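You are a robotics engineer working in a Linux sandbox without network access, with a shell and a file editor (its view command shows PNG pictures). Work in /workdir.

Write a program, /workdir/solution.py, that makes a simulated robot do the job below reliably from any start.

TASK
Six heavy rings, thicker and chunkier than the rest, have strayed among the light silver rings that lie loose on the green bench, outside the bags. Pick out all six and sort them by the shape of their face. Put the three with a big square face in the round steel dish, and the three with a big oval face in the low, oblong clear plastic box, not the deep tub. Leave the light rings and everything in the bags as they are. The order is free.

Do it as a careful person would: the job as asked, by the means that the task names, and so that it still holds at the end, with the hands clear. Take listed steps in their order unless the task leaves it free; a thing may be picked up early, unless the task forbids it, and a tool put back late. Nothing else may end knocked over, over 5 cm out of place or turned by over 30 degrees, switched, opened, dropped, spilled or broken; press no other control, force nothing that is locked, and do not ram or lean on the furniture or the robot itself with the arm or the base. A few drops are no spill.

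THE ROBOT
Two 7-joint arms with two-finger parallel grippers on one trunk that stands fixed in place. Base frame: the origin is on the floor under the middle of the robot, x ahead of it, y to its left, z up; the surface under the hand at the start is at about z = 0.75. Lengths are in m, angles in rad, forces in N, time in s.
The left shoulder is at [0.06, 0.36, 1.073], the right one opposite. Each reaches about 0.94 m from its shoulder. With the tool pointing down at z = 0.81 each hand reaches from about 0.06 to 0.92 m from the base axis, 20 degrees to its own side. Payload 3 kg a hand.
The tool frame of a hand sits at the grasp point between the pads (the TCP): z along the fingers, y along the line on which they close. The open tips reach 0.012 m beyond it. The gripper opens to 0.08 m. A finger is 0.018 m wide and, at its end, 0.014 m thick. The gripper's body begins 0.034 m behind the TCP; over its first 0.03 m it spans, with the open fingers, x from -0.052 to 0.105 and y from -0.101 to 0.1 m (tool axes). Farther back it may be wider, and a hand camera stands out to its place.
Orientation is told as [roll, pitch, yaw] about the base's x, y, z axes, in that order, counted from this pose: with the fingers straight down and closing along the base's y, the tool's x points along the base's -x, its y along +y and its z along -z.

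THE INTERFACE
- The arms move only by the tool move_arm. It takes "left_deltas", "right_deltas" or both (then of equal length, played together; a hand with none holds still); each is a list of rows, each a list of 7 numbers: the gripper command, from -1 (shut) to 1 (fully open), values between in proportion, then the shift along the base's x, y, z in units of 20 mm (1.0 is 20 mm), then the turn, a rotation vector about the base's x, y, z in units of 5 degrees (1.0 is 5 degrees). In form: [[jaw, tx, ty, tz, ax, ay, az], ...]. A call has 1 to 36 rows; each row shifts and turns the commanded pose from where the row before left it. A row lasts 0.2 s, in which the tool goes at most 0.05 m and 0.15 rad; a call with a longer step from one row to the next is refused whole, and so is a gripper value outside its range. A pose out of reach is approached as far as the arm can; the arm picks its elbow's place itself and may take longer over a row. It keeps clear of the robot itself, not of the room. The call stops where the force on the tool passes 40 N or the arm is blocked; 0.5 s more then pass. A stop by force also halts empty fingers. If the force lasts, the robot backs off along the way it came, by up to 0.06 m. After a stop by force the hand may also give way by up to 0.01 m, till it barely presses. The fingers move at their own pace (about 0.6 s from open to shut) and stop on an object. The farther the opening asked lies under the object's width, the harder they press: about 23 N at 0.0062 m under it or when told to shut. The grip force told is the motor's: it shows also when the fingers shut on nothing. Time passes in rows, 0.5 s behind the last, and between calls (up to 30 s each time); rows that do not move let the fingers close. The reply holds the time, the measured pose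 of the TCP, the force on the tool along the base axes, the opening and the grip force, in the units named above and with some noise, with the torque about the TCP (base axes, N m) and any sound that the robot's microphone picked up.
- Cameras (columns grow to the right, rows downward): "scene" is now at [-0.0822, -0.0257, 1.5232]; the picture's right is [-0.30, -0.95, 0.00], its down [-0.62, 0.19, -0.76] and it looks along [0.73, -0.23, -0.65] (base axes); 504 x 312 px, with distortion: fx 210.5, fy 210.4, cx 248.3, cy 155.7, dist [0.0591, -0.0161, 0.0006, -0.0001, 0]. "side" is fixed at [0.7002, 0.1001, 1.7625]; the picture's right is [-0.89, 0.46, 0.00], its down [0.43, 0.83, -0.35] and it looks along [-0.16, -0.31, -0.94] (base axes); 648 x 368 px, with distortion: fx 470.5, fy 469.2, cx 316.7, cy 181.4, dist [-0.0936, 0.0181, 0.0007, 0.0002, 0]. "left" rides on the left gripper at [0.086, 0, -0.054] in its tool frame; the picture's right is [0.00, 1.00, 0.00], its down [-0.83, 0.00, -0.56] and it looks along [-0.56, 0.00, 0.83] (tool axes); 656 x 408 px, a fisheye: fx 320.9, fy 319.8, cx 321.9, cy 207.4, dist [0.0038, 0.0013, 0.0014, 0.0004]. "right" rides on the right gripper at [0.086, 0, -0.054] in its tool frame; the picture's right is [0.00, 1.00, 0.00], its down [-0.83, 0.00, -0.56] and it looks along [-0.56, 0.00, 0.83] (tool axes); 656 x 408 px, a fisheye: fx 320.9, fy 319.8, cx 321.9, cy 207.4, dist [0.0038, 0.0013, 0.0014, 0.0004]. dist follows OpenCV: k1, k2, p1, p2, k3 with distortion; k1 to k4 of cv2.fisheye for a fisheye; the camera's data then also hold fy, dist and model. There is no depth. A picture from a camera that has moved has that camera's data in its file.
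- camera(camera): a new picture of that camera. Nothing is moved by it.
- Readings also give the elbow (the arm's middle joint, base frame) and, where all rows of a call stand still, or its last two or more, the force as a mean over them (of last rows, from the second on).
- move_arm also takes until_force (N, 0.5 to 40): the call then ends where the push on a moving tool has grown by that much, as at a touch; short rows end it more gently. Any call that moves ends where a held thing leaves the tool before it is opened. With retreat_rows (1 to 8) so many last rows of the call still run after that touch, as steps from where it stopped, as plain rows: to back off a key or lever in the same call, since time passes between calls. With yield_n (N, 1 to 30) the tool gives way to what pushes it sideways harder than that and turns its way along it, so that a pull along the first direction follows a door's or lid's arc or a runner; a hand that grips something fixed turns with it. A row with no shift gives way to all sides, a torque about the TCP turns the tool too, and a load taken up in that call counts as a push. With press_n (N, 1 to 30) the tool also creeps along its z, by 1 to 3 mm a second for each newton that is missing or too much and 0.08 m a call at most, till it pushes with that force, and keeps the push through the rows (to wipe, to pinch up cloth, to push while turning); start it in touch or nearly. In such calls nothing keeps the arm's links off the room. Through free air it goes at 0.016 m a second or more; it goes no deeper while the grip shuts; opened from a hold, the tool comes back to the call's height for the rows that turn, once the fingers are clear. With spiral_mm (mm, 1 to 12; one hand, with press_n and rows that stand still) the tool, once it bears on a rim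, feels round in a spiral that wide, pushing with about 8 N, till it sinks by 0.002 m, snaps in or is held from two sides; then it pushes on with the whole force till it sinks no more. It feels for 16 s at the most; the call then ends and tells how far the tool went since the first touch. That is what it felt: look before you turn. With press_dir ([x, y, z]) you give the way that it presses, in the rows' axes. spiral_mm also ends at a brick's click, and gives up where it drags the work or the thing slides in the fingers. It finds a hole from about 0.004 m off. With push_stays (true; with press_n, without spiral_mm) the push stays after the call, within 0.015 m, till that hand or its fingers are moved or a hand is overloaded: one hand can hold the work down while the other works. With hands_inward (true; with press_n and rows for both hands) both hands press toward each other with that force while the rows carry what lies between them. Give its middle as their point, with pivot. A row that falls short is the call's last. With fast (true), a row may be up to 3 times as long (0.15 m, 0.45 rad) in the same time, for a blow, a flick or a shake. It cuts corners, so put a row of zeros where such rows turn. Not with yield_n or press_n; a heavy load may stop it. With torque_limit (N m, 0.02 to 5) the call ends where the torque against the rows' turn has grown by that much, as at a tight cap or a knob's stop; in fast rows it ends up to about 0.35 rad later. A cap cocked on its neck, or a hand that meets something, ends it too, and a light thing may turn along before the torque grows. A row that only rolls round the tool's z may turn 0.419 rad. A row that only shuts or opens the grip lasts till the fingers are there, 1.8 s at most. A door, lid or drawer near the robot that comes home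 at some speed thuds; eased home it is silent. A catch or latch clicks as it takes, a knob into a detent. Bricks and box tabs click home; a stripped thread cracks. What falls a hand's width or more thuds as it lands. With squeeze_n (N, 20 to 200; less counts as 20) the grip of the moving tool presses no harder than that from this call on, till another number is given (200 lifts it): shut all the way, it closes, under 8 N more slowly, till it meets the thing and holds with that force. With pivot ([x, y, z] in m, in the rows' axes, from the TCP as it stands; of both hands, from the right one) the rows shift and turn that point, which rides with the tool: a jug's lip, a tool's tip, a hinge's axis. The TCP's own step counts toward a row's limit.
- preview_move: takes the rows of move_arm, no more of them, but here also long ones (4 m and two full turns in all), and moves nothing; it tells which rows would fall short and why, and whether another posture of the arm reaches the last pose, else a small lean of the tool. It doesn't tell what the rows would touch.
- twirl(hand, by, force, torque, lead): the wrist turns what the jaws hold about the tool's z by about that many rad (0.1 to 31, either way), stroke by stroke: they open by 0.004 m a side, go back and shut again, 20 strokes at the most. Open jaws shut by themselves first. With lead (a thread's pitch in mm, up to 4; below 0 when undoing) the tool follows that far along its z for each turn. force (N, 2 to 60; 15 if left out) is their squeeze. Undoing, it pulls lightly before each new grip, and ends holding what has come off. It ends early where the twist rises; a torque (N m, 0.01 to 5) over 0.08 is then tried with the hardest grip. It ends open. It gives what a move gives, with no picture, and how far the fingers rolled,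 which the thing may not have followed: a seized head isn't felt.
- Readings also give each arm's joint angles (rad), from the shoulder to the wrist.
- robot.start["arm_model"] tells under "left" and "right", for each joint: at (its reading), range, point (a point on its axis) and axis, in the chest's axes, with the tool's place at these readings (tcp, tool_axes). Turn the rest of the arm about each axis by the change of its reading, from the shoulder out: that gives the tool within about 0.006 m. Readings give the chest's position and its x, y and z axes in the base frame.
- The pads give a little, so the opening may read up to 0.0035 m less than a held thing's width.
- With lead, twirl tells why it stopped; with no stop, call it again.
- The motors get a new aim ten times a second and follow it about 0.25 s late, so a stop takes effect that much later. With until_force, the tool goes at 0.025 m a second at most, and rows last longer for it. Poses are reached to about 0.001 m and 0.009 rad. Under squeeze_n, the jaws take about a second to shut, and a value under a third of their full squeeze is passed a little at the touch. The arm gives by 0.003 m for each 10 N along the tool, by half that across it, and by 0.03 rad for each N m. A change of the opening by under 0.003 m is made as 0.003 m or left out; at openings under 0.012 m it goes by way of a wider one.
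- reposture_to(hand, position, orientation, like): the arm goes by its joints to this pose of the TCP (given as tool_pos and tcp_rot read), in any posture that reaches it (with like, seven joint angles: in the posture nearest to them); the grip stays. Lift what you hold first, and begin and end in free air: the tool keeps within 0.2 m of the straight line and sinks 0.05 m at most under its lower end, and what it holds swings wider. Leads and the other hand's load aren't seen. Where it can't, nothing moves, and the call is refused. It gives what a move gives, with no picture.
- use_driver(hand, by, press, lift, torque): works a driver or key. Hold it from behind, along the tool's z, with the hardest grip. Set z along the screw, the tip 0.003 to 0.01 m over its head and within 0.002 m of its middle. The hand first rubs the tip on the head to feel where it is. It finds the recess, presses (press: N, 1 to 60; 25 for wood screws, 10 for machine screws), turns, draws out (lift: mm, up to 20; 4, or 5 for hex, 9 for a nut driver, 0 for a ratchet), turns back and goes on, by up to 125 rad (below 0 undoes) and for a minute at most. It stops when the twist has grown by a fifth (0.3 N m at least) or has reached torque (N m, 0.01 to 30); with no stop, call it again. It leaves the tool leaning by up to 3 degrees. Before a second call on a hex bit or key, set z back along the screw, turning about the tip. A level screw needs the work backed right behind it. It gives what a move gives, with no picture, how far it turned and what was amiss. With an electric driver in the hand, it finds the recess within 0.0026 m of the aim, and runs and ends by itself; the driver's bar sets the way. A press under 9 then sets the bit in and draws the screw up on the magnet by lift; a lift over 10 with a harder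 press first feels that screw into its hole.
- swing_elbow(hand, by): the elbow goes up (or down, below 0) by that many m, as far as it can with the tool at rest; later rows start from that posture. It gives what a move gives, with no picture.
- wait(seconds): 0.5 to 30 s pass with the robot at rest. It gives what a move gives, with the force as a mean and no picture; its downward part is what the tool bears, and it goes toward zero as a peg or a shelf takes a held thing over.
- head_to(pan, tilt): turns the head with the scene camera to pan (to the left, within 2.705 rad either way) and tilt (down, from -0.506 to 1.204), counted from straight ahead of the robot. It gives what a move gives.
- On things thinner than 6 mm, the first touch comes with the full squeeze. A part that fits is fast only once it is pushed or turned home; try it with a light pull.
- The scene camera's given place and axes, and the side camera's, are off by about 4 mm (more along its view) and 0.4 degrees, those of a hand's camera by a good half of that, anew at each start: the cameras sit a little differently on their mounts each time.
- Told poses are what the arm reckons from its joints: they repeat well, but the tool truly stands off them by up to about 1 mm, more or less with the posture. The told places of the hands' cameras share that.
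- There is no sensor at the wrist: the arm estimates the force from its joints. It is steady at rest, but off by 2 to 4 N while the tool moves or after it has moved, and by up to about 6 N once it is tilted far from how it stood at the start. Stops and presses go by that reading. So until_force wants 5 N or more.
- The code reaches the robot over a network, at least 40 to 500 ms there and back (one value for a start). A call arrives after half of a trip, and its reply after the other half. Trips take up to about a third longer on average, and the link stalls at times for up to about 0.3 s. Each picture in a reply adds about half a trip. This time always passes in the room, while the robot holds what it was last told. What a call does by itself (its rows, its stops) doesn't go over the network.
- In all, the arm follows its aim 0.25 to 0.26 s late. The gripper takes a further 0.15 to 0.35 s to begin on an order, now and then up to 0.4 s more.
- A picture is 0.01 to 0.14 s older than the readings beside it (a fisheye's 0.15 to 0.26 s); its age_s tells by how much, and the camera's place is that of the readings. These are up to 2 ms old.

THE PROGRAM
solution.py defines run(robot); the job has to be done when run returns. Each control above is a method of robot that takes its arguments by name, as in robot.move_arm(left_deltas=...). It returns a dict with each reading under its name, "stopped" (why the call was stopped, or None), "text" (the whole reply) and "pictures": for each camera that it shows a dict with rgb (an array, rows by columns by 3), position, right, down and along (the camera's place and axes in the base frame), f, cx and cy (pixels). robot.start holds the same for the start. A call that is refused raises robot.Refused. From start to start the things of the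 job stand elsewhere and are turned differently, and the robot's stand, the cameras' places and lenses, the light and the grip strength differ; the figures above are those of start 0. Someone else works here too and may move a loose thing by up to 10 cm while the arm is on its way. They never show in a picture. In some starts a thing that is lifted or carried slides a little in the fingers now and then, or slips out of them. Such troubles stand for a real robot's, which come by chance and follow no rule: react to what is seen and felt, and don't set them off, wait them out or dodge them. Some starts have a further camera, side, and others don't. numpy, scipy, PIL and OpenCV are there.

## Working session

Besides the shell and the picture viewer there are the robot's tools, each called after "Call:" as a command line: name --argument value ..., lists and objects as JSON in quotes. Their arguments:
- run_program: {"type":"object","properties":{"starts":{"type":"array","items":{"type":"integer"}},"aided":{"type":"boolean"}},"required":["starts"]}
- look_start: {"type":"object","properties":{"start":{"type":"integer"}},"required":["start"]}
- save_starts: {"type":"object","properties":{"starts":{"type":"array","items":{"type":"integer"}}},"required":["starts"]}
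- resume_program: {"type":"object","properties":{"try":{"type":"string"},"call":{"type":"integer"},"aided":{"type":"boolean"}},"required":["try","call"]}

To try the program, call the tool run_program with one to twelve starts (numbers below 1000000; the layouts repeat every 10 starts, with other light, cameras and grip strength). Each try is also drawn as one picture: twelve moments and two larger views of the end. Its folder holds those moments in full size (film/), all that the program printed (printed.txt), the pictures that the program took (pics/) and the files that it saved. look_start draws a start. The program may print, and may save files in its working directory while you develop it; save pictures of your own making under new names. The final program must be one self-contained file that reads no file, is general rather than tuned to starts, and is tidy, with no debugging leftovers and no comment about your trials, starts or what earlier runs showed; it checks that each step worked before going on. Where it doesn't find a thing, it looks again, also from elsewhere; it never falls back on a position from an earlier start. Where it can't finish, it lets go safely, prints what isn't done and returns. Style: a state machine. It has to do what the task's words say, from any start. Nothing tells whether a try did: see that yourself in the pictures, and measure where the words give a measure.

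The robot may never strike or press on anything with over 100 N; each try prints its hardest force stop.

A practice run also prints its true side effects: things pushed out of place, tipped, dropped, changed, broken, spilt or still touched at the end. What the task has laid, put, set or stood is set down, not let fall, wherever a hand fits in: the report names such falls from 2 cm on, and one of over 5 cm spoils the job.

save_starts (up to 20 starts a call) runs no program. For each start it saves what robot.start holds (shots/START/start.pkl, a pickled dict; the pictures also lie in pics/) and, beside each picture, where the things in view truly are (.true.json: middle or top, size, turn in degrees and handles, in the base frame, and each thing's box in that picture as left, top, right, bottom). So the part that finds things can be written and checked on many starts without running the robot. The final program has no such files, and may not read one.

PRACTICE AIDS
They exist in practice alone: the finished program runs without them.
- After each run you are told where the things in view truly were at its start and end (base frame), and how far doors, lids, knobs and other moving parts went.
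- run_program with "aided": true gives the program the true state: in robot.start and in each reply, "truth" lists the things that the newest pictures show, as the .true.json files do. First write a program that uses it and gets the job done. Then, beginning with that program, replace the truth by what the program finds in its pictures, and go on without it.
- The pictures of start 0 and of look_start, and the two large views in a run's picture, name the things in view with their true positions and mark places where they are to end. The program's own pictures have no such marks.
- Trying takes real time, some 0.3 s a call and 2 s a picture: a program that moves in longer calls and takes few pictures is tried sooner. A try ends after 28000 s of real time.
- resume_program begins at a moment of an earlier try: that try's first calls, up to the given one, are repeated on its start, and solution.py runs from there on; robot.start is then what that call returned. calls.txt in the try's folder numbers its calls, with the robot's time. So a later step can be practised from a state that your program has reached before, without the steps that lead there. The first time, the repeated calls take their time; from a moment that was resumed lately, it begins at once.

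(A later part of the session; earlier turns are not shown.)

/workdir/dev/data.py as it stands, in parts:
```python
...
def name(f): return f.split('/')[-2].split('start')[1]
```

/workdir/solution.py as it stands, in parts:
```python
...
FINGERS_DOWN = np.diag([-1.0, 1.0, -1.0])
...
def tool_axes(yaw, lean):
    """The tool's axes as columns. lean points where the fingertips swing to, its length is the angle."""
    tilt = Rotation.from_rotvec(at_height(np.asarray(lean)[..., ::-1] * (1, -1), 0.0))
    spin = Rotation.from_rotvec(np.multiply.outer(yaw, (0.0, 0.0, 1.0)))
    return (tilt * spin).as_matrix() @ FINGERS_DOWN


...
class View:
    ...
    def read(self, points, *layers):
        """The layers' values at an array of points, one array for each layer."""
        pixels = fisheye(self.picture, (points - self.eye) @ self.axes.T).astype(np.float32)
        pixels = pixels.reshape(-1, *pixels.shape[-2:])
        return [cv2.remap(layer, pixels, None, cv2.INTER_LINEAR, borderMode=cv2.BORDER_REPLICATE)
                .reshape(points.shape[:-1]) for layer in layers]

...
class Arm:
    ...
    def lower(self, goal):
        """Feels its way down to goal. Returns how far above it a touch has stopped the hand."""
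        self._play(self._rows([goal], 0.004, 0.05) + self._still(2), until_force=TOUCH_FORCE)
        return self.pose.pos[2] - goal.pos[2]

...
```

```bash
cd /workdir && sed -n 470,1100p solution.py
```

```text
            rings.append(xy[index])
            detail[length(local - local[index]) < 0.016] = 0
        return np.reshape(rings, (-1, 2))


class Bench:
    """A map of what lies on the bench, other than the two vessels."""
    STEP = 0.002
    LOOSE_TOP, BAG_TOP = 0.778, 0.82

    def __init__(self, vessels):
        self.vessels = vessels
        self.grid = area_grid(self.STEP)
        self.things = np.zeros(self.grid.shape[:2], np.uint8)
        self.pale = np.zeros_like(self.things)

    def update(self, views):
        """Redraws what the views show, each place from the nearest of them."""
        nearest = np.full(self.things.shape, np.inf)
        points = at_height(self.grid, RING_Z)
        for view in views:
            distance = length(points - view.eye)
            use = view.sees(self.grid, self.vessels) & (distance < nearest)
            thing, green = view.read(points, view.thing, view.green)
            bare = use & (thing < 0.2)
            if bare.any():
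                nearest[use] = distance[use]
                self.things[use] = thing[use] > 0.55
                self.pale[use] = ((thing > 0.55) & (green > np.median(green[bare])))[use]

    def distance_to(self, mask):
        """A function that gives the level distance of places from the marked cells."""
        cells = cv2.distanceTransform(1 - mask, cv2.DIST_L2, 5) * self.STEP

        def distance(xy):
            index = np.rint((xy - self.grid[0, 0]) / self.STEP).astype(int)
            index = np.clip(index, 0, np.array(cells.shape) - 1)
            return cells[index[..., 0], index[..., 1]]
        return distance

    def without(self, mask, xy):
        return mask if xy is None else mask * (length(self.grid - xy) > 0.021)

    def clearance(self, ring_at=None, into=None):
        """A function that gives how far points stay from all but the ring at ring_at and the vessel into."""
        loose = self.distance_to(self.without(self.things, ring_at))
        bags = self.distance_to(cv2.morphologyEx(self.without(self.pale, ring_at), cv2.MORPH_OPEN,
                                                 disc(0.012, self.STEP)))
        vessels = [vessel for vessel in self.vessels if vessel is not into and vessel.pose is not None]

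        def clearance(points):
            xy, z = points[..., :2], points[..., 2]
            gaps = [np.maximum(loose(xy), z - self.LOOSE_TOP), np.maximum(bags(xy), z - self.BAG_TOP)]
            gaps += [np.maximum(vessel.distance(xy, z), z - vessel.rim) for vessel in vessels]
            return np.min(gaps, 0)
        return clearance


# -------------------------------------------------------------------------------------------- arms

class Arm:
    """One arm with its gripper and its camera."""

    def __init__(self, robot, side):
        self.robot, self.side = robot, side
        self.mirror = 1 if side == "right" else -1
        self.shoulder = np.array([0.06, -0.36 * self.mirror, 1.073])
        self.jaw, self.holding = 1.0, False
        self.samples, self.mount_error, self.bench_tint = [], np.zeros(3), 0.0
        self._take(robot.start)

    def _take(self, reply):
        self.opening = reply[f"{self.side}_grip_width"]
        self.joints = reply[f"{self.side}_joint angles"]
        pos = np.array(reply[f"{self.side}_tool_pos"], float)
        axes = Rotation.from_euler("xyz", reply[f"{self.side}_tcp_rot"]).as_matrix() @ FINGERS_DOWN
        along = axes[:, 2]
        lean = along[:2] / max(length(along[:2]), 1e-9) * math.atan2(length(along[:2]), -along[2])
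        spin = axes @ tool_axes(0.0, lean).T
        level = tool_axes(0.0, lean) @ FINGERS_DOWN
        spin = level.T @ spin @ level
        by_wrist = self.bearing(pos) - self.mirror * self.joints[6]
        self.pose = Pose(pos, by_wrist + wrap(math.atan2(spin[1, 0], spin[0, 0]) - by_wrist), lean)

    def bearing(self, place):
        return math.atan2(place[1] - self.shoulder[1], place[0] - self.shoulder[0])

    def range_to(self, place):
        return float(length(place[:2] - self.shoulder[:2]))

    def yaws(self, place, step):
        """The yaws that the wrist allows at a place."""
        return self.bearing(place) + self.mirror * np.arange(-1.9, 3.5, step)

    def leans(self, place):
        directions = unit(self.bearing(place) + np.arange(8) * math.pi / 4)
        return np.vstack([np.zeros(2)] + [angle * directions for angle in (0.07, 0.14, 0.22, 0.32, 0.44)])

    def reaches(self, poses):
        along = poses.axes[..., 2]
        to_flange = poses.pos - 0.207 * along - self.shoulder
        ahead = (to_flange * along).sum(-1)
        return np.hypot(ahead, length(to_flange - ahead[..., None] * along) - 0.088) < WRIST_REACH

    def _rows(self, path, step, turn):
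        rows, start = [], self.pose
        for goal in path:
            swing = abs(goal.yaw - start.yaw) + length(goal.lean - start.lean)
            count = max(1, math.ceil(length(goal.pos - start.pos) / step), math.ceil(swing / turn))
            axes = tool_axes(np.linspace(start.yaw, goal.yaw, count + 1), np.linspace(start.lean, goal.lean, count + 1))
            turns = Rotation.from_matrix(axes[1:] @ np.swapaxes(axes[:-1], 1, 2)).as_rotvec() / math.radians(5)
            shift = (goal.pos - start.pos) / count / 0.02
            rows += [[self.jaw, *shift.tolist(), *row] for row in turns.tolist()]
            start = goal
        return rows

    def _play(self, rows, **options):
        """Plays rows. Returns whether they all ran."""
        stopped = None
        while rows and not stopped:
            reply = self.robot.move_arm(**{f"{self.side}_deltas": rows[:36]}, **options)
            rows, stopped = rows[36:], reply["stopped"]
            self._take(self.robot.wait(seconds=0.5) if stopped and self.holding else reply)
            if self.holding and self.opening < EMPTY_WIDTH:
                self.holding = False
                raise Slipped
        return not stopped

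    def _still(self, count):
        return [[self.jaw, 0, 0, 0, 0, 0, 0]] * count

    def can_go(self, goal):
        path = [self.pose.drawn_back(CLEAR_Z), goal.drawn_back(CLEAR_Z), goal]
        reply = self.robot.preview_move(**{f"{self.side}_deltas": self._rows(path, 0.2, 0.6)})
        return not any("fall short" in key for key in reply)

    def move(self, *path):
        """Moves through free air and comes to rest."""
        self._play(self._rows(path, 0.03 if self.holding else 0.04, 0.14) + self._still(2))
        if length(self.pose.pos - path[-1].pos) > 0.01 or abs(self.pose.yaw - path[-1].yaw) > 0.1:
            raise Trouble("the hand did not arrive")

    def lower(self, goal):
        """Feels its way down to goal. Returns how far above it a touch has stopped the hand."""
        self._play(self._rows([goal], 0.004, 0.05) + self._still(2), until_force=TOUCH_FORCE)
        return self.pose.pos[2] - goal.pos[2]

    def rise(self, z=CLEAR_Z):
        if self.pose.pos[2] < z - 0.005:
            self._play(self._rows([self.pose.drawn_back(z)], 0.02, 0.14))
            if self.pose.pos[2] < z - 0.015:
                raise Trouble("the hand did not come up")

    def travel(self, goal, via=None):
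        """Goes up, across (by way of the place via) and down to goal."""
        self.rise()
        above = goal.drawn_back(CLEAR_Z)
        if via is None:
            self.move(above)
        else:
            self.move(Pose(at_height(via, CLEAR_Z), (self.pose.yaw + goal.yaw) / 2, (self.pose.lean + goal.lean) / 2),
                      above)
        if goal.pos[2] < CLEAR_Z - 0.001 and self.lower(goal) > 0.004:
            raise Trouble("something is in the way of the hand")

    def set_opening(self, opening):
        """Sets the opening for the moves to come."""
        self.jaw, self.holding = min(2 * opening / OPEN - 1, 1.0), False

    def grip(self):
        """Shuts the fingers. Returns whether they hold something the size of a ring."""
        self.set_opening(0.0)
        self._play(self._still(1))
        self.holding = 2 * EMPTY_WIDTH < self.opening < 2.4 * RING_RADIUS
        return self.holding

    def release(self):
        self.set_opening(self.opening + RELEASE_PLAY)
        self._play(self._still(1))

    def tidy_elbow(self):
        """Brings an elbow that has swung out to the side back above the arm."""
        if abs(self.joints[2]) > 0.7:
            bearing = self.bearing(self.pose.pos)
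            like = [self.mirror * bearing, 0.3, 0.0, 2.0, 0.0, 0.9, self.mirror * (bearing - self.pose.yaw)]
            angles = Rotation.from_matrix(self.pose.axes @ FINGERS_DOWN).as_euler("xyz")
            try:
                self._take(self.robot.reposture_to(hand=self.side, position=self.pose.pos.tolist(),
                                                   orientation=angles.tolist(), like=[float(q) for q in like]))
            except self.robot.Refused:
                pass

    def park(self, parked=True):
        """Takes the hand out of the other arm's way, or brings it back to the bench's edge."""
        edge, aside = (Pose(np.array([x, -self.mirror * y, z]), 0.0, np.zeros(2))
                       for x, y, z in ((0.35, 0.25, 1.12), (0.22, 0.36, 1.2)))
        self.rise()
        self.set_opening(OPEN)
        self.move(*([edge, aside] if parked else [edge]))

    def look(self):
        picture = self.robot.camera(camera=self.side)["pictures"][self.side]
        if self.opening > OPEN - 0.002 and len(self.samples) < 5:
            self.samples.append(picture)
            self.mount_error, self.bench_tint = find_mount_error(self.samples), find_bench_tint(self.samples)
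        return View(picture, self.mount_error, self.bench_tint, self.opening)


# ---------------------------------------------------------------------------------------- planning

def best_pose(arm, poses, cost, opening, clearance, sight=None, sight_weight=1.0):
    """The cheapest pose that the arm reaches, with room for the hand and a free line to the point sight."""
    hand = np.vstack(hand_points(opening))
    swept = np.vstack([hand - (0, 0, back) for back in (0.0, 0.02, 0.045)])

    def risk(some):
        gaps = clearance(some.place(swept))
        value = 600 * np.clip(0.009 - gaps.min(-1), 0, None) + 0.2 * (gaps <= 0).sum(-1)
        if sight is not None:
            ray = sight + (some.place(CAMERA_AT[None]) - sight) * np.linspace(0.1, 0.7, 13)[:, None]
            value += sight_weight * 500 * np.clip(0.006 - clearance(ray).min(-1), 0, None)
        return value

    cost = np.where(arm.reaches(poses) & arm.reaches(poses.drawn_back(CLEAR_Z)), cost, np.inf)
    order = np.argsort(cost)[:min(np.isfinite(cost).sum(), 6000)]
    total, rated = np.full(len(cost), np.inf), 0
    for _ in range(8):
        while rated < len(order) and cost[order[rated]] < total.min():
            some = order[rated:rated + 200]
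            total[some] = cost[some] + risk(poses[some])
            rated += len(some)
        best = int(np.argmin(total))
        if not np.isfinite(total[best]):
            break
        if arm.can_go(poses[best]):
            return poses[best]
        alike = (np.abs(poses.yaw - poses.yaw[best]) < 0.25) & (length(poses.lean - poses.lean[best]) < 0.1)
        total[alike], cost[alike] = np.inf, np.inf
        order = np.concatenate([order[:rated], order[rated:][~alike[order[rated:]]]])
    raise Trouble("the arm can't get there")


def plan_view(arm, target, yaw_cost, standoffs, heights, clearance):
    """A pose from which the camera sees the point target; the first standoff and height are preferred."""
    yaws, leans = arm.yaws(target, 0.1), arm.leans(target)
    i, j, k, m = combinations(*(np.arange(len(values)) for values in (yaws, leans, standoffs, heights))).T
    axes = tool_axes(yaws[i], leans[j])
    camera = axes @ CAMERA_AT
    xy = target[:2] - np.array(standoffs)[k, None] * unit(yaws[i]) - camera[:, :2]
    poses = Pose(at_height(xy, np.array(heights)[m]), yaws[i], leans[j])
    right, down, ahead = CAMERA_AXES @ np.einsum("nij,ni->jn", axes, target - poses.pos - camera)
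    off_picture = (np.clip(np.abs(np.arctan2(down, ahead) + 0.02) - 0.33, 0, None)
                   + np.clip(np.abs(np.arctan2(right, ahead)) - 0.12, 0, None))
    cost = (yaw_cost(poses.yaw) + 0.03 * np.abs(poses.yaw - arm.pose.yaw) + 3 * length(poses.lean)
            + 0.3 * (k + m) + 20 * off_picture)
    return best_pose(arm, poses, cost, OPEN, clearance, target)


def plan_grasp(arm, ring, clearance, jitter):
    """A pose with the ring between the pads and the fingertips just above the bench."""
    yaws, leans = arm.yaws(ring.xy, 0.1), arm.leans(ring.xy)
    i, j = combinations(np.arange(len(yaws)), np.arange(len(leans))).T
    poses = Pose(np.zeros((len(i), 3)), yaws[i], leans[j])
    axes = poses.axes
    z = BENCH_Z + 0.002 - poses.place(hand_points(GRASP_OPENING)[0])[..., 2].min(-1)
    poses.pos = at_height(ring.xy, RING_Z) + axes[..., 2] / axes[:, 2:, 2] * (z - RING_Z)[:, None]
    cost = (2 * np.abs(np.cos(poses.yaw - ring.across)) + 0.3 * np.abs(poses.yaw - arm.pose.yaw)
            + 6 * length(poses.lean) + 25 * np.abs(axes[:, 2, 1]) + jitter * np.random.rand(len(yaws))[i])
    cost[poses.place(hand_points(GRASP_OPENING)[1])[..., 2].min(-1) < BENCH_Z + 0.012] = np.inf
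    return best_pose(arm, poses, cost, GRASP_OPENING, clearance, at_height(ring.xy, RIM_Z), 0.3)


def plan_release(arm, vessel, contents, hang, clearance):
    """A pose in the vessel, as low as the hand fits, with ring and fingers clear of the rings in it."""
    if vessel.round:
        slots = 0.023 * unit(np.arange(12) * math.pi / 6)
        yaws, slot_cost = arm.yaws(vessel.pose, 0.3), np.zeros(len(slots))
    else:                       # staggered: first the middle of one side, then the ends of the other
        slots = combinations(np.linspace(-0.027, 0.027, 7), (-0.0125, 0.0125))
        allowed = arm.yaws(vessel.pose, 0.1)
        yaws = wrap(vessel.pose[2] + math.pi / 2, math.pi) + math.pi * np.arange(-2, 3)
        yaws, slot_cost = yaws[(yaws > allowed.min()) & (yaws < allowed.max())], 8 * np.abs(slots[:, 0])
    leans = arm.leans(vessel.pose)
    i, j, k = combinations(*(np.arange(len(values)) for values in (yaws, leans, slots))).T
    xy = vessel.pose[:2] + turned(slots[k], vessel.pose[2])
    poses = Pose(at_height(xy, 0.0), yaws[i], leans[j])
    opening = arm.opening + RELEASE_PLAY
    fingers, body = (poses.place(points) for points in hand_points(opening))
    over_rim = np.where(vessel.distance(body[..., :2], vessel.rim) < 0.008, body[..., 2], np.inf).min(-1)
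    poses.pos[:, 2] = np.maximum(vessel.floor + hang, vessel.rim + 0.0025 - over_rim)
    cost = (slot_cost[k] + 0.3 * np.abs(poses.yaw - arm.pose.yaw) + 10 * length(poses.lean)
            + 200 * (poses.pos[:, 2] - vessel.floor - hang))
    for ring in contents:
        cost += 200 * np.clip(2.6 * RING_RADIUS - length(xy - ring), 0, None)
        cost += 100 * np.clip(1.4 * RING_RADIUS - length(fingers[..., :2] - ring).min(-1), 0, None)
< truncated lines 296-307 >
...via, end, 20)])
            crowding = np.clip(0.035 - clearance(at_height(track, RING_Z)), 0, None).sum()
            ways.append((abs(offset) + crowding, via if offset else None))
    return min(ways, key=lambda way: way[0])[1]


# ----------------------------------------------------------------------------------------- the job

class State(Enum):
    SURVEY = auto()
    CHOOSE = auto()
    INSPECT = auto()
    IDENTIFY = auto()
    GRASP = auto()
    CARRY = auto()
    PLACE = auto()
    RELAY = auto()
    VERIFY = auto()
    RECOVER = auto()
    FINISH = auto()


class Job:
    """The state machine. Each state is a method of the same name that returns the next state."""
    MOST_STEPS, MOST_IDLE_SURVEYS, MOST_TROUBLES, MOST_PLACING_TRIES = 400, 5, 15, 8

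    def __init__(self, robot):
        self.robot = robot
        self.arms = {side: Arm(robot, side) for side in ("left", "right")}
        self.arm = None
        self.vessels = {"square": Vessel("dish", (0.076, 0.076), 0.076, 0.018, 0.7915, 0.764),
                        "oval": Vessel("box", (0.081, 0.045), 0.026, 0.012, 0.81, 0.754)}
        self.bench = Bench(list(self.vessels.values()))
        self.at_first = None        # the map of things before anything was touched
        self.spots = []             # rings still to look at
        self.ring = None            # the ring in hand, or about to be
        self.setbacks = []          # (place, penalty) of looks and grasps that came to nothing
        self.lost = []              # (place, shape) of rings that slipped and are not found again yet
        self.relayed = None         # (place, side) of a ring that was put down for the other arm
        self.release_pose, self.hang = None, 0.0
        self.survey_due = False
        self.idle_surveys = self.troubles = self.placing_tries = 0

    def run(self):
        state = State.SURVEY
        for _ in range(self.MOST_STEPS):
            if state is State.FINISH or self.troubles > self.MOST_TROUBLES:
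                break
            try:
                state = getattr(self, state.name.lower())()
            except Slipped:
                print(f"The {self.ring.shape} ring slipped out of the fingers.")
                self.ring.xy = self.arm.pose.pos[:2]
                state = State.VERIFY
            except (Trouble, self.robot.Refused) as trouble:
                print(f"{state.name}: {trouble}.")
                self.troubles += 1
                state = State.RECOVER
        self.finish()

    # Helpers of the states.

    def missing(self):
        return [shape for shape, vessel in self.vessels.items() if vessel.count < RINGS_PER_SHAPE]

    def penalty(self, xy):
        return sum(penalty for place, penalty in self.setbacks if length(place - xy) < 0.016)

    def give_up(self, penalty):
        """Leaves the present spot for now; it ranks lower from here on."""
        self.setbacks.append((self.ring.xy, penalty))
        self.ring = None
        self.survey_due |= penalty < 0.3
        return State.CHOOSE

    def look_anew(self):
        """What was seen before no longer holds."""
        print("The ring is not where it was seen; looking again.")
        self.spots.clear()
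        return self.give_up(0.1)

    def is_newcomer(self, xy):
        """Whether a thing at this place may be a ring that slipped: it was not there at first."""
        return bool(self.lost) and self.bench.distance_to(self.at_first)(xy) > 0.01

    def use(self, side):
        if self.arm is not self.arms[side]:
            self.arms["left" if side == "right" else "right"].park()
            if self.arm is not None:
                self.arms[side].park(False)
            self.arm = self.arms[side]

    def overview(self, xy, z=0.96):
        """A picture of the surroundings of a place, from well above it."""
        arm = self.arm
        bearing = arm.bearing(xy)
        place = arm.shoulder[:2] + unit(bearing) * np.clip(arm.range_to(xy) - 0.03, 0.33, 0.69)
        arm.travel(Pose(at_height(place, z), bearing, -0.25 * unit(bearing)))
        if not arm.holding:
            arm.tidy_elbow()
        return arm.look()

    def look_at(self, target, yaw_cost, standoffs, heights):
        arm = self.arm
        pose = plan_view(arm, target, yaw_cost, standoffs, heights, self.bench.clearance(target[:2]))
        via = None
        if arm.holding:
            via = plan_detour(arm, pose, self.bench.clearance(into=self.vessels[self.ring.shape]))
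        arm.travel(pose, via)
        return arm.look()

    def look_into(self, vessel, turn=0.0):
        """A close picture in which the vessel is found, looking for it from higher up where it has moved."""
        for attempt in range(4):
            if attempt:
                place = vessel.pose[:2] + (0.0, (0.0, 0.12, -0.12)[attempt - 1])
                if not vessel.locate([self.overview(place, 0.93 + 0.03 * attempt)]):
                    continue
            across = self.arm.pose.yaw if vessel.round else vessel.pose[2] + math.pi / 2
            wanted = self.arm.pose.yaw + turn
            aimed = vessel.pose[:2]
            view = self.look_at(at_height(aimed, vessel.rim + 0.01),
                                lambda yaw: 6 * wrap(yaw - across, math.pi) ** 2 + 0.3 * wrap(yaw - wanted) ** 2,
                                (0.068, 0.085), (0.86,))
            if vessel.locate([view]):
                if length(vessel.pose[:2] - aimed) < 0.02:
                    return view
                return self.look_into(vessel, turn)
        raise Trouble(f"the {vessel.name} is not to be seen")

    def put_down(self):
        """Sets the held ring down on bare bench that both arms reach."""
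        arm = self.arm
        view = self.overview(np.array([0.62, 0.0]))
        for vessel in self.vessels.values():
            vessel.locate([view])
        self.bench.update([view])
        clearance = self.bench.clearance()
        places = combinations(np.arange(0.45, 0.72, 0.02), np.arange(-0.16, 0.17, 0.02))
        places = places[[max(other.range_to(xy) for other in self.arms.values()) < 0.75 for xy in places]]
        self.ring.xy = places[np.argmax(clearance(at_height(places, RING_Z)))]
        pose = plan_grasp(arm, self.ring, clearance, 0.0)
        pose.pos[2] = BENCH_Z + self.hang
        arm.travel(pose.drawn_back(CLEAR_Z))
        if arm.lower(pose) > 0.012:
            raise Trouble("something is in the way of the ring")
        arm.release()
        arm.rise()

    # The states.

    def survey(self):
        """Looks over the whole bench, from the other side every second time."""
        self.use("right")
        self.arm.rise()
        self.arm.set_opening(OPEN)
        route = SURVEY_ROUTES[self.idle_surveys % len(SURVEY_ROUTES)]
        self.idle_surveys += 1
        self.survey_due = False
        views = [self.overview(place) for place, _ in self.lost]
        for x, y, z, yaw, lean in route:
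            self.arm.travel(Pose(np.array([x, y, z]), yaw, np.array([lean, 0.0])))
            views.append(self.arm.look())
        for vessel in self.vessels.values():
            vessel.locate(views)
        if any(vessel.pose is None for vessel in self.vessels.values()):
            return State.SURVEY if self.idle_surveys < self.MOST_IDLE_SURVEYS else State.FINISH
        self.bench.update(views)
        if self.at_first is None:
            self.at_first = self.bench.things.copy()
        self.spots = []
        found = [ring for view in views for ring in find_rings(view, self.vessels.values())]
        for ring in sorted(found, key=lambda ring: -ring.rank):
            if all(length(ring.xy - other.xy) > 0.018 for other in self.spots):
                self.spots.append(ring)
        return State.CHOOSE

    def choose(self):
        """Picks the spot most like a heavy ring; doubtful ones only after looking from elsewhere."""
        def rank(ring):
            newcomer = ring.rank > 0 and self.is_newcomer(ring.xy)
            return max(ring.rank, (LIKELY + 0.05) * newcomer) - self.penalty(ring.xy)

        self.spots.sort(key=rank)
        best = rank(self.spots[-1]) if self.spots else 0.0
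        if best < LIKELY:
            if self.survey_due and self.idle_surveys < self.MOST_IDLE_SURVEYS:
                return State.SURVEY
            if not self.missing():
                return State.FINISH
            if best < POSSIBLE or self.idle_surveys < 2:
                return State.SURVEY if self.idle_surveys < self.MOST_IDLE_SURVEYS else State.FINISH
        self.ring = self.spots.pop()
        return State.INSPECT

    def inspect(self):
        """Looks at the spot from close above: is it a heavy ring, and which way does it face?"""
        ring = self.ring
        side = "right"
        if self.arms["right"].range_to(ring.xy) > max(0.83, self.arms["left"].range_to(ring.xy)):
            side = "left"
        if self.relayed and length(self.relayed[0] - ring.xy) < 0.12:
            side = self.relayed[1]
        self.use(side)
        arm = self.arm
        arm.rise()
        arm.set_opening(OPEN)
        wide = self.overview(ring.xy)
        for vessel in self.vessels.values():
            vessel.locate([wide])
        self.bench.update([wide])
        wanted = arm.bearing(ring.xy) + (0.0 if self.penalty(ring.xy) == 0 else np.random.uniform(-1.5, 1.5))
        view = self.look_at(at_height(ring.xy, RING_Z), lambda yaw: 0.3 * wrap(yaw - wanted) ** 2,
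                            (0.09, 0.07, 0.11), (CLEAR_Z,))
        for vessel in self.vessels.values():
            vessel.locate([view])
        self.bench.update([wide, view])
        score, rim = fit_rim(view, ring.xy, 0.0112)
        bore, _ = bore_and_clutter(view, rim)
        if score > 0.65 and bore > 0.37 and 0.0076 < rim[2] < 0.0109:
            ring.take_rim(rim)
            return State.IDENTIFY
        if self.bench.distance_to(self.bench.things)(ring.xy) > 0.012:
            return self.look_anew()
        if self.is_newcomer(ring.xy) and (score < 0.75 or bore > 0.37):
            return self.identify_by_place()
        return self.give_up(0.45)

    def identify(self):
        """Reads the ring's face from in front of it."""
        ring = self.ring
        tried = []
        for _ in range(3):
            def yaw_cost(yaw):
                again = sum(2.0 * (np.abs(wrap(yaw - earlier)) < 0.25) for earlier in tried)
                return 4 * wrap(yaw - ring.rim[3] - math.pi) ** 2 + again

            view = self.look_at(at_height(ring.xy, RING_Z), yaw_cost, (0.086, 0.07, 0.055), (0.795, 0.81, 0.83))
            tried.append(self.arm.pose.yaw)
            score, rim = fit_rim(view, ring.rim, 0.006, ring.rim)
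            if score > 0.4:
                ring.take_rim(rim)
                ring.shape = read_face(view, rim)
                if ring.shape:
                    return State.GRASP
            elif view.read(at_height(ring.xy + square_grid(0.008, 0.001), RIM_Z), view.thing)[0].mean() < 0.1:
                return self.look_anew()
        if self.is_newcomer(ring.xy):
            return self.identify_by_place()
        last_one = sum(RINGS_PER_SHAPE - self.vessels[shape].count for shape in self.missing()) == 1
        alone = bore_and_clutter(view, ring.rim)[1] < 0.15
        if last_one and alone and ring.rank > LIKELY and self.penalty(ring.xy) > 0:
            ring.shape, = self.missing()
            return State.GRASP
        return self.give_up(0.3)

    def identify_by_place(self):
        """A ring that slipped may lie any way up: its shape is known, its place is taken from straight above."""
        ring = self.ring
        view = self.look_at(at_height(ring.xy, RING_Z), lambda yaw: 0.0, (0.01, 0.025), (CLEAR_Z + 0.005,))
        self.bench.update([view])
        lump = find_lump(view, ring.xy)
        if lump is None:
            return self.give_up(0.3)
        (ring.xy, ring.across), ring.rim = lump, None
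        ring.shape = min(self.lost, key=lambda lost: length(lost[0] - ring.xy))[1]
        return State.GRASP

    def grasp(self):
        """Checks from just above that the ring is still there, takes it and lifts it."""
        arm, ring = self.arm, self.ring
        clearance = self.bench.clearance(ring.xy)
        pose = plan_grasp(arm, ring, clearance, 8 * self.penalty(ring.xy))
        arm.rise()
        arm.set_opening(GRASP_OPENING)
        arm.travel(pose.drawn_back(pose.pos[2] + 0.026))
        view = arm.look()
        middle = at_height(ring.xy, RIM_Z)
        if clearance(middle + (view.eye - middle) * np.linspace(0.1, 0.7, 13)[:, None]).min() > 0.005:
            if view.read(at_height(ring.xy + square_grid(0.008, 0.001), RIM_Z), view.thing)[0].mean() < 0.15:
                return self.look_anew()
            if ring.rim is not None:
                score, rim = fit_rim(view, ring.rim, 0.012, ring.rim)
                if score > 0.45:
                    shift = rim[:2] - ring.rim[:2]
                    if length(shift) > 0.006:
                        return self.look_anew()
                    pose.pos[:2] += shift / 2
        if arm.lower(pose) > 0.004 or not arm.grip():
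            print("The fingers did not get hold of the ring.")
            arm.set_opening(GRASP_OPENING)
            arm.release()
            return self.give_up(0.1)
        self.hang = arm.pose.pos[2] - BENCH_Z
        self.at_first = self.bench.without(self.at_first, ring.xy)
        self.bench.things = self.bench.without(self.bench.things, ring.xy)
        same = [index for index, (_, shape) in enumerate(self.lost) if shape == ring.shape]
        if same and ring.rank is not None and self.is_newcomer(ring.xy):
            del self.lost[min(same, key=lambda index: length(self.lost[index][0] - ring.xy))]
        self.relayed, self.survey_due, self.placing_tries = None, True, 0
        arm.rise()
        return State.CARRY

    def carry(self):
        """Brings the ring over its vessel and picks a place in it."""
        arm, vessel = self.arm, self.vessels[self.ring.shape]
        self.placing_tries += 1
        if self.placing_tries > self.MOST_PLACING_TRIES:
            return State.FINISH
        if arm.range_to(vessel.pose) > max(0.79, min(other.range_to(vessel.pose) for other in self.arms.values())):
            return State.RELAY
        view = self.look_into(vessel)
        if arm.range_to(vessel.pose) > max(0.79, min(other.range_to(vessel.pose) for other in self.arms.values())):
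            return State.RELAY
        self.bench.update([view])
        self.release_pose = plan_release(arm, vessel, vessel.contents(view), self.hang,
                                         self.bench.clearance(into=vessel))
        return State.PLACE

    def place(self):
        """Checks that the vessel stands still, and sets the ring down in it."""
        arm, vessel = self.arm, self.vessels[self.ring.shape]
        planned = vessel.pose
        arm.travel(self.release_pose.drawn_back(CLEAR_Z + 0.005))
        seen = vessel.locate([arm.look()])
```

```bash
cd /workdir && sed -n 760,785p solution.py; echo ......; sed -n 1095,1170p solution.py; ls runs | tail -5; ls dev
```

```text
    cost = (slot_cost[k] + 0.3 * np.abs(poses.yaw - arm.pose.yaw) + 10 * length(poses.lean)
            + 200 * (poses.pos[:, 2] - vessel.floor - hang))
    for ring in contents:
        cost += 200 * np.clip(2.6 * RING_RADIUS - length(xy - ring), 0, None)
        cost += 100 * np.clip(1.4 * RING_RADIUS - length(fingers[..., :2] - ring).min(-1), 0, None)
    return best_pose(arm, poses, cost, opening, clearance)


def plan_detour(arm, goal, clearance):
    """A place to pass by way of, so that the carried ring stays over bare bench; None for the straight way."""
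    start, end = arm.pose.pos[:2], goal.pos[:2]
    sideways = turned(end - start, math.pi / 2) / max(length(end - start), 0.01)
    ways = []
    for offset in (0.0, 0.05, -0.05, 0.1, -0.1, 0.15, -0.15):
        via = (start + end) / 2 + offset * sideways
        if offset == 0 or (arm.range_to(via) < 0.76 and via[0] > 0.38):
            track = np.vstack([np.linspace(start, via, 20), np.linspace(via, end, 20)])
            crowding = np.clip(0.035 - clearance(at_height(track, RING_Z)), 0, None).sum()
            ways.append((abs(offset) + crowding, via if offset else None))
    return min(ways, key=lambda way: way[0])[1]


# ----------------------------------------------------------------------------------------- the job

class State(Enum):
    SURVEY = auto()
......
    def place(self):
        """Checks that the vessel stands still, and sets the ring down in it."""
        arm, vessel = self.arm, self.vessels[self.ring.shape]
        planned = vessel.pose
        arm.travel(self.release_pose.drawn_back(CLEAR_Z + 0.005))
        seen = vessel.locate([arm.look()])
        if length(vessel.pose[:2] - planned[:2]) > 0.005 or abs(wrap(vessel.pose[2] - planned[2], math.pi)) > 0.08:
            return State.CARRY
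        if not seen and self.placing_tries < 2:
            return State.CARRY
        if arm.lower(self.release_pose) > 0.012:
            raise Trouble("the hand stopped high above the floor of the " + vessel.name)
        arm.release()
        self.ring.xy = arm.pose.pos[:2]
        return State.VERIFY

    def relay(self):
        """The vessel is out of this arm's reach: leaves the ring for the other arm."""
        self.put_down()
        self.relayed = (self.ring.xy, "left" if self.arm.side == "right" else "right")
        self.lost.append((self.ring.xy, self.ring.shape))
        self.spots.append(Ring(self.ring.xy, 2 * LIKELY))
        return State.CHOOSE

    def verify(self):
        """The ring has left the hand: it counts only where its vessel now shows one more."""
        ring, vessel = self.ring, self.vessels[self.ring.shape]
        self.ring = None
        self.lost.append((ring.xy, ring.shape))
        self.arm.rise()
        self.arm.set_opening(OPEN)
        if vessel.distance(ring.xy, vessel.rim) < 0.08:
            for turn in (0.0, math.pi):
                if len(vessel.contents(self.look_into(vessel, turn))) > vessel.count:
                    vessel.count += 1
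                    self.lost.pop()
                    self.idle_surveys = 0
                    print(f"{ring.shape.capitalize()} ring {vessel.count} lies in the {vessel.name}.")
                    return State.CHOOSE
        self.idle_surveys = 0
        return State.SURVEY

    def recover(self):
        """Draws the hand back from a move that failed and takes the job up again."""
        if self.arm is None:
            return State.SURVEY
        self.arm.rise(0.93)
        if self.arm.holding:
            return State.CARRY
        self.arm.tidy_elbow()
        self.survey_due = True
        return self.give_up(0.15) if self.ring else State.CHOOSE

    def finish(self):
        """Lets go of a ring that is still held, clears the hand and tells what is not done."""
        if self.arm is not None:
            for step in (lambda: self.arm.holding and self.put_down(), lambda: self.arm.rise(0.95)):
                try:
                    step()
                except (Trouble, Slipped, self.robot.Refused) as trouble:
                    print(f"FINISH: {trouble}.")
        for shape in self.missing():
            vessel = self.vessels[shape]
            print(f"Not done: only {vessel.count} of {RINGS_PER_SHAPE} {shape} rings are in the {vessel.name}.")
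        if not self.missing():
            print("Done: three square rings lie in the dish and three oval rings in the box.")


def run(robot):
    Job(robot).run()
008_start28
008_start29
008_start32
008_start34
009_start0
base.py
cand.pkl
collect.py
cont.pkl
data.py
faces.pkl
geo.py
obs.pkl
pc.py
t1.py
t10.py
t11.py
t12.py
t13.py
t14.py
t15.py
t16.py
t17.py
t18.py
t19.py
t2.py
t20.py
t3.py
t4.py
t5.py
t6.py
t7.py
t8.py
t9.py
u1.py
ves.pkl
```

```bash
cd /workdir && cp solution.py dev/sol_v0.py && python - <<'E'
s=open('solution.py').read()
old='''        spin = axes @ tool_axes(0.0, lean).T
        level = tool_axes(0.0, lean) @ FINGERS_DOWN
        spin = level.T @ spin @ level
'''
new='''        spin = FINGERS_DOWN @ tool_axes(0.0, lean).T @ axes @ FINGERS_DOWN
'''
assert old in s
s=s.replace(old,new)
s=s.replace('''            try:
                state = getattr(self, state.name.lower())()
''','''            try:
                TRACE(self, state)
                state = getattr(self, state.name.lower())()
''')
s=s.replace('''def run(robot):
''','''def TRACE(job, state):
    with open("trace.txt", "a") as f:
        print(state.name, job.arm and (job.arm.side, job.arm.pose.pos.round(4), round(float(job.arm.pose.yaw), 2), job.arm.pose.lean.round(2), job.arm.opening),
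              job.ring, [None if v.pose is None else v.pose.round(4) for v in job.vessels.values()], file=f)


def run(robot):
''')
open('solution.py','w').write(s)
E
python - <<'E'
import sys; sys.path.insert(0,'/workdir')
import numpy as np, solution as S, math
from scipy.spatial.transform import Rotation
for yaw,lean in [(0.3,(0.2,-0.1)),(2.5,(-0.3,0.1)),(-1.5,(0,0.4))]:
    axes=S.tool_axes(yaw,np.array(lean))
    along=axes[:,2]
    l=along[:2]/np.linalg.norm(along[:2])*math.atan2(np.linalg.norm(along[:2]),-along[2])
    spin=S.FINGERS_DOWN@S.tool_axes(0.0,l).T@axes@S.FINGERS_DOWN
    print(yaw,lean,l,math.atan2(spin[1,0],spin[0,0]))
E
```

```text
0.3 (0.2, -0.1) [ 0.2 -0.1] 0.3
2.5 (-0.3, 0.1) [-0.3  0.1] 2.5
-1.5 (0, 0.4) [2.85097774e-17 4.00000000e-01] -1.5
```

Call:
run_program --starts '[100]'

```text
start 100: the program ran to its end; ended at 338 s after 212 calls; force stops 0; side effects: none; picture: runs/010_start100/film.png
truly, at the start (base frame, m): heavy square ring middle [0.73, -0.303, 0.756], turned -140.0 degrees; steel weighing dish middle [0.481, -0.294, 0.771], turned -121.0 degrees; heavy square ring middle [0.606, -0.166, 0.756], turned -177.0 degrees; heavy square ring middle [0.712, 0.001, 0.756], turned 20.0 degrees; heavy oval ring middle [0.8, -0.368, 0.756], turned -151.0 degrees; lidded ring box middle [0.457, -0.001, 0.78], turned 129.0 degrees; heavy oval ring middle [0.664, -0.111, 0.756], turned -126.0 degrees; heavy oval ring middle [0.586, 0.035, 0.756], turned 30.0 degrees; faceted band ring middle [0.714, 0.111, 0.759], turned -20.0 degrees; faceted band ring middle [0.699, 0.159, 0.757], turned -83.0 degrees; faceted band ring middle [0.721, 0.147, 0.767], turned -58.0 degrees; faceted band ring middle [0.707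, 0.152, 0.756], turned -31.0 degrees; faceted band ring middle [0.723, 0.142, 0.763], turned 12.0 degrees; faceted band ring middle [0.723, 0.155, 0.767], turned 132.0 degrees; faceted band ring middle [0.732, 0.13, 0.759], turned -42.0 degrees; faceted band ring middle [0.742, 0.141, 0.772], turned -120.0 degrees
truly, at the end (base frame, m): heavy square ring middle [0.55, 0.14, 0.756], turned -145.0 degrees; steel weighing dish middle [0.522, -0.21, 0.771], turned -119.0 degrees; heavy square ring middle [0.606, -0.166, 0.756], turned -177.0 degrees; heavy square ring middle [0.509, -0.189, 0.77], turned -69.0 degrees; heavy oval ring middle [0.8, -0.368, 0.756], turned -151.0 degrees; lidded ring box middle [0.457, -0.001, 0.78], turned 129.0 degrees; heavy oval ring middle [0.435, 0.004, 0.76], turned -139.0 degrees; heavy oval ring middle [0.468, 0.008, 0.76], turned 39.0 degrees; faceted band ring middle [0.699, 0.159, 0.757], turned -83.0 degrees; faceted band ring middle [0.707, 0.152, 0.756], turned -31.0 degrees; faceted band ring middle [0.721, 0.147, 0.767], turned -58.0 degrees; faceted band ring middle [0.723, 0.155, 0.767], turned 132.0 degrees; faceted band ring middle [0.707, 0.19, 0.759], turned -65.0 degrees; faceted band ring middle [0.714, 0.111, 0.759], turned -20.0 degrees; faceted band ring middle [0.704, 0.19, 0.753], turned -109.0 degrees; faceted band ring middle [0.723, 0.142, 0.763], turned 12.0 degrees
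truly, parts that move: upper lamp arm turns from -35 (shut) to 25 (open) degrees: -0 at the start, -0 to -0 on the way, -0 at the end; lower lamp arm turns from -25 (shut) to 15 (open) degrees: -0 at the start, -0 to -0 on the way, -0 at the end
Oval ring 1 lies in the box.
IDENTIFY: something is in the way of the hand.
Square ring 1 lies in the dish.
Oval ring 2 lies in the box.
PLACE: the hand stopped high above the floor of the dish.
PLACE: the hand stopped high above the floor of the dish.
PLACE: the hand stopped high above the floor of the dish.
PLACE: the hand stopped high above the floor of the dish.
PLACE: the hand stopped high above the floor of the dish.
PLACE: the hand stopped high above the floor of the dish.
PLACE: the hand stopped high above the floor of the dish.
PLACE: the hand stopped high above the floor of the dish.
Not done: only 1 of 3 square rings are in the dish.
Not done: only 2 of 3 oval rings are in the box.
```

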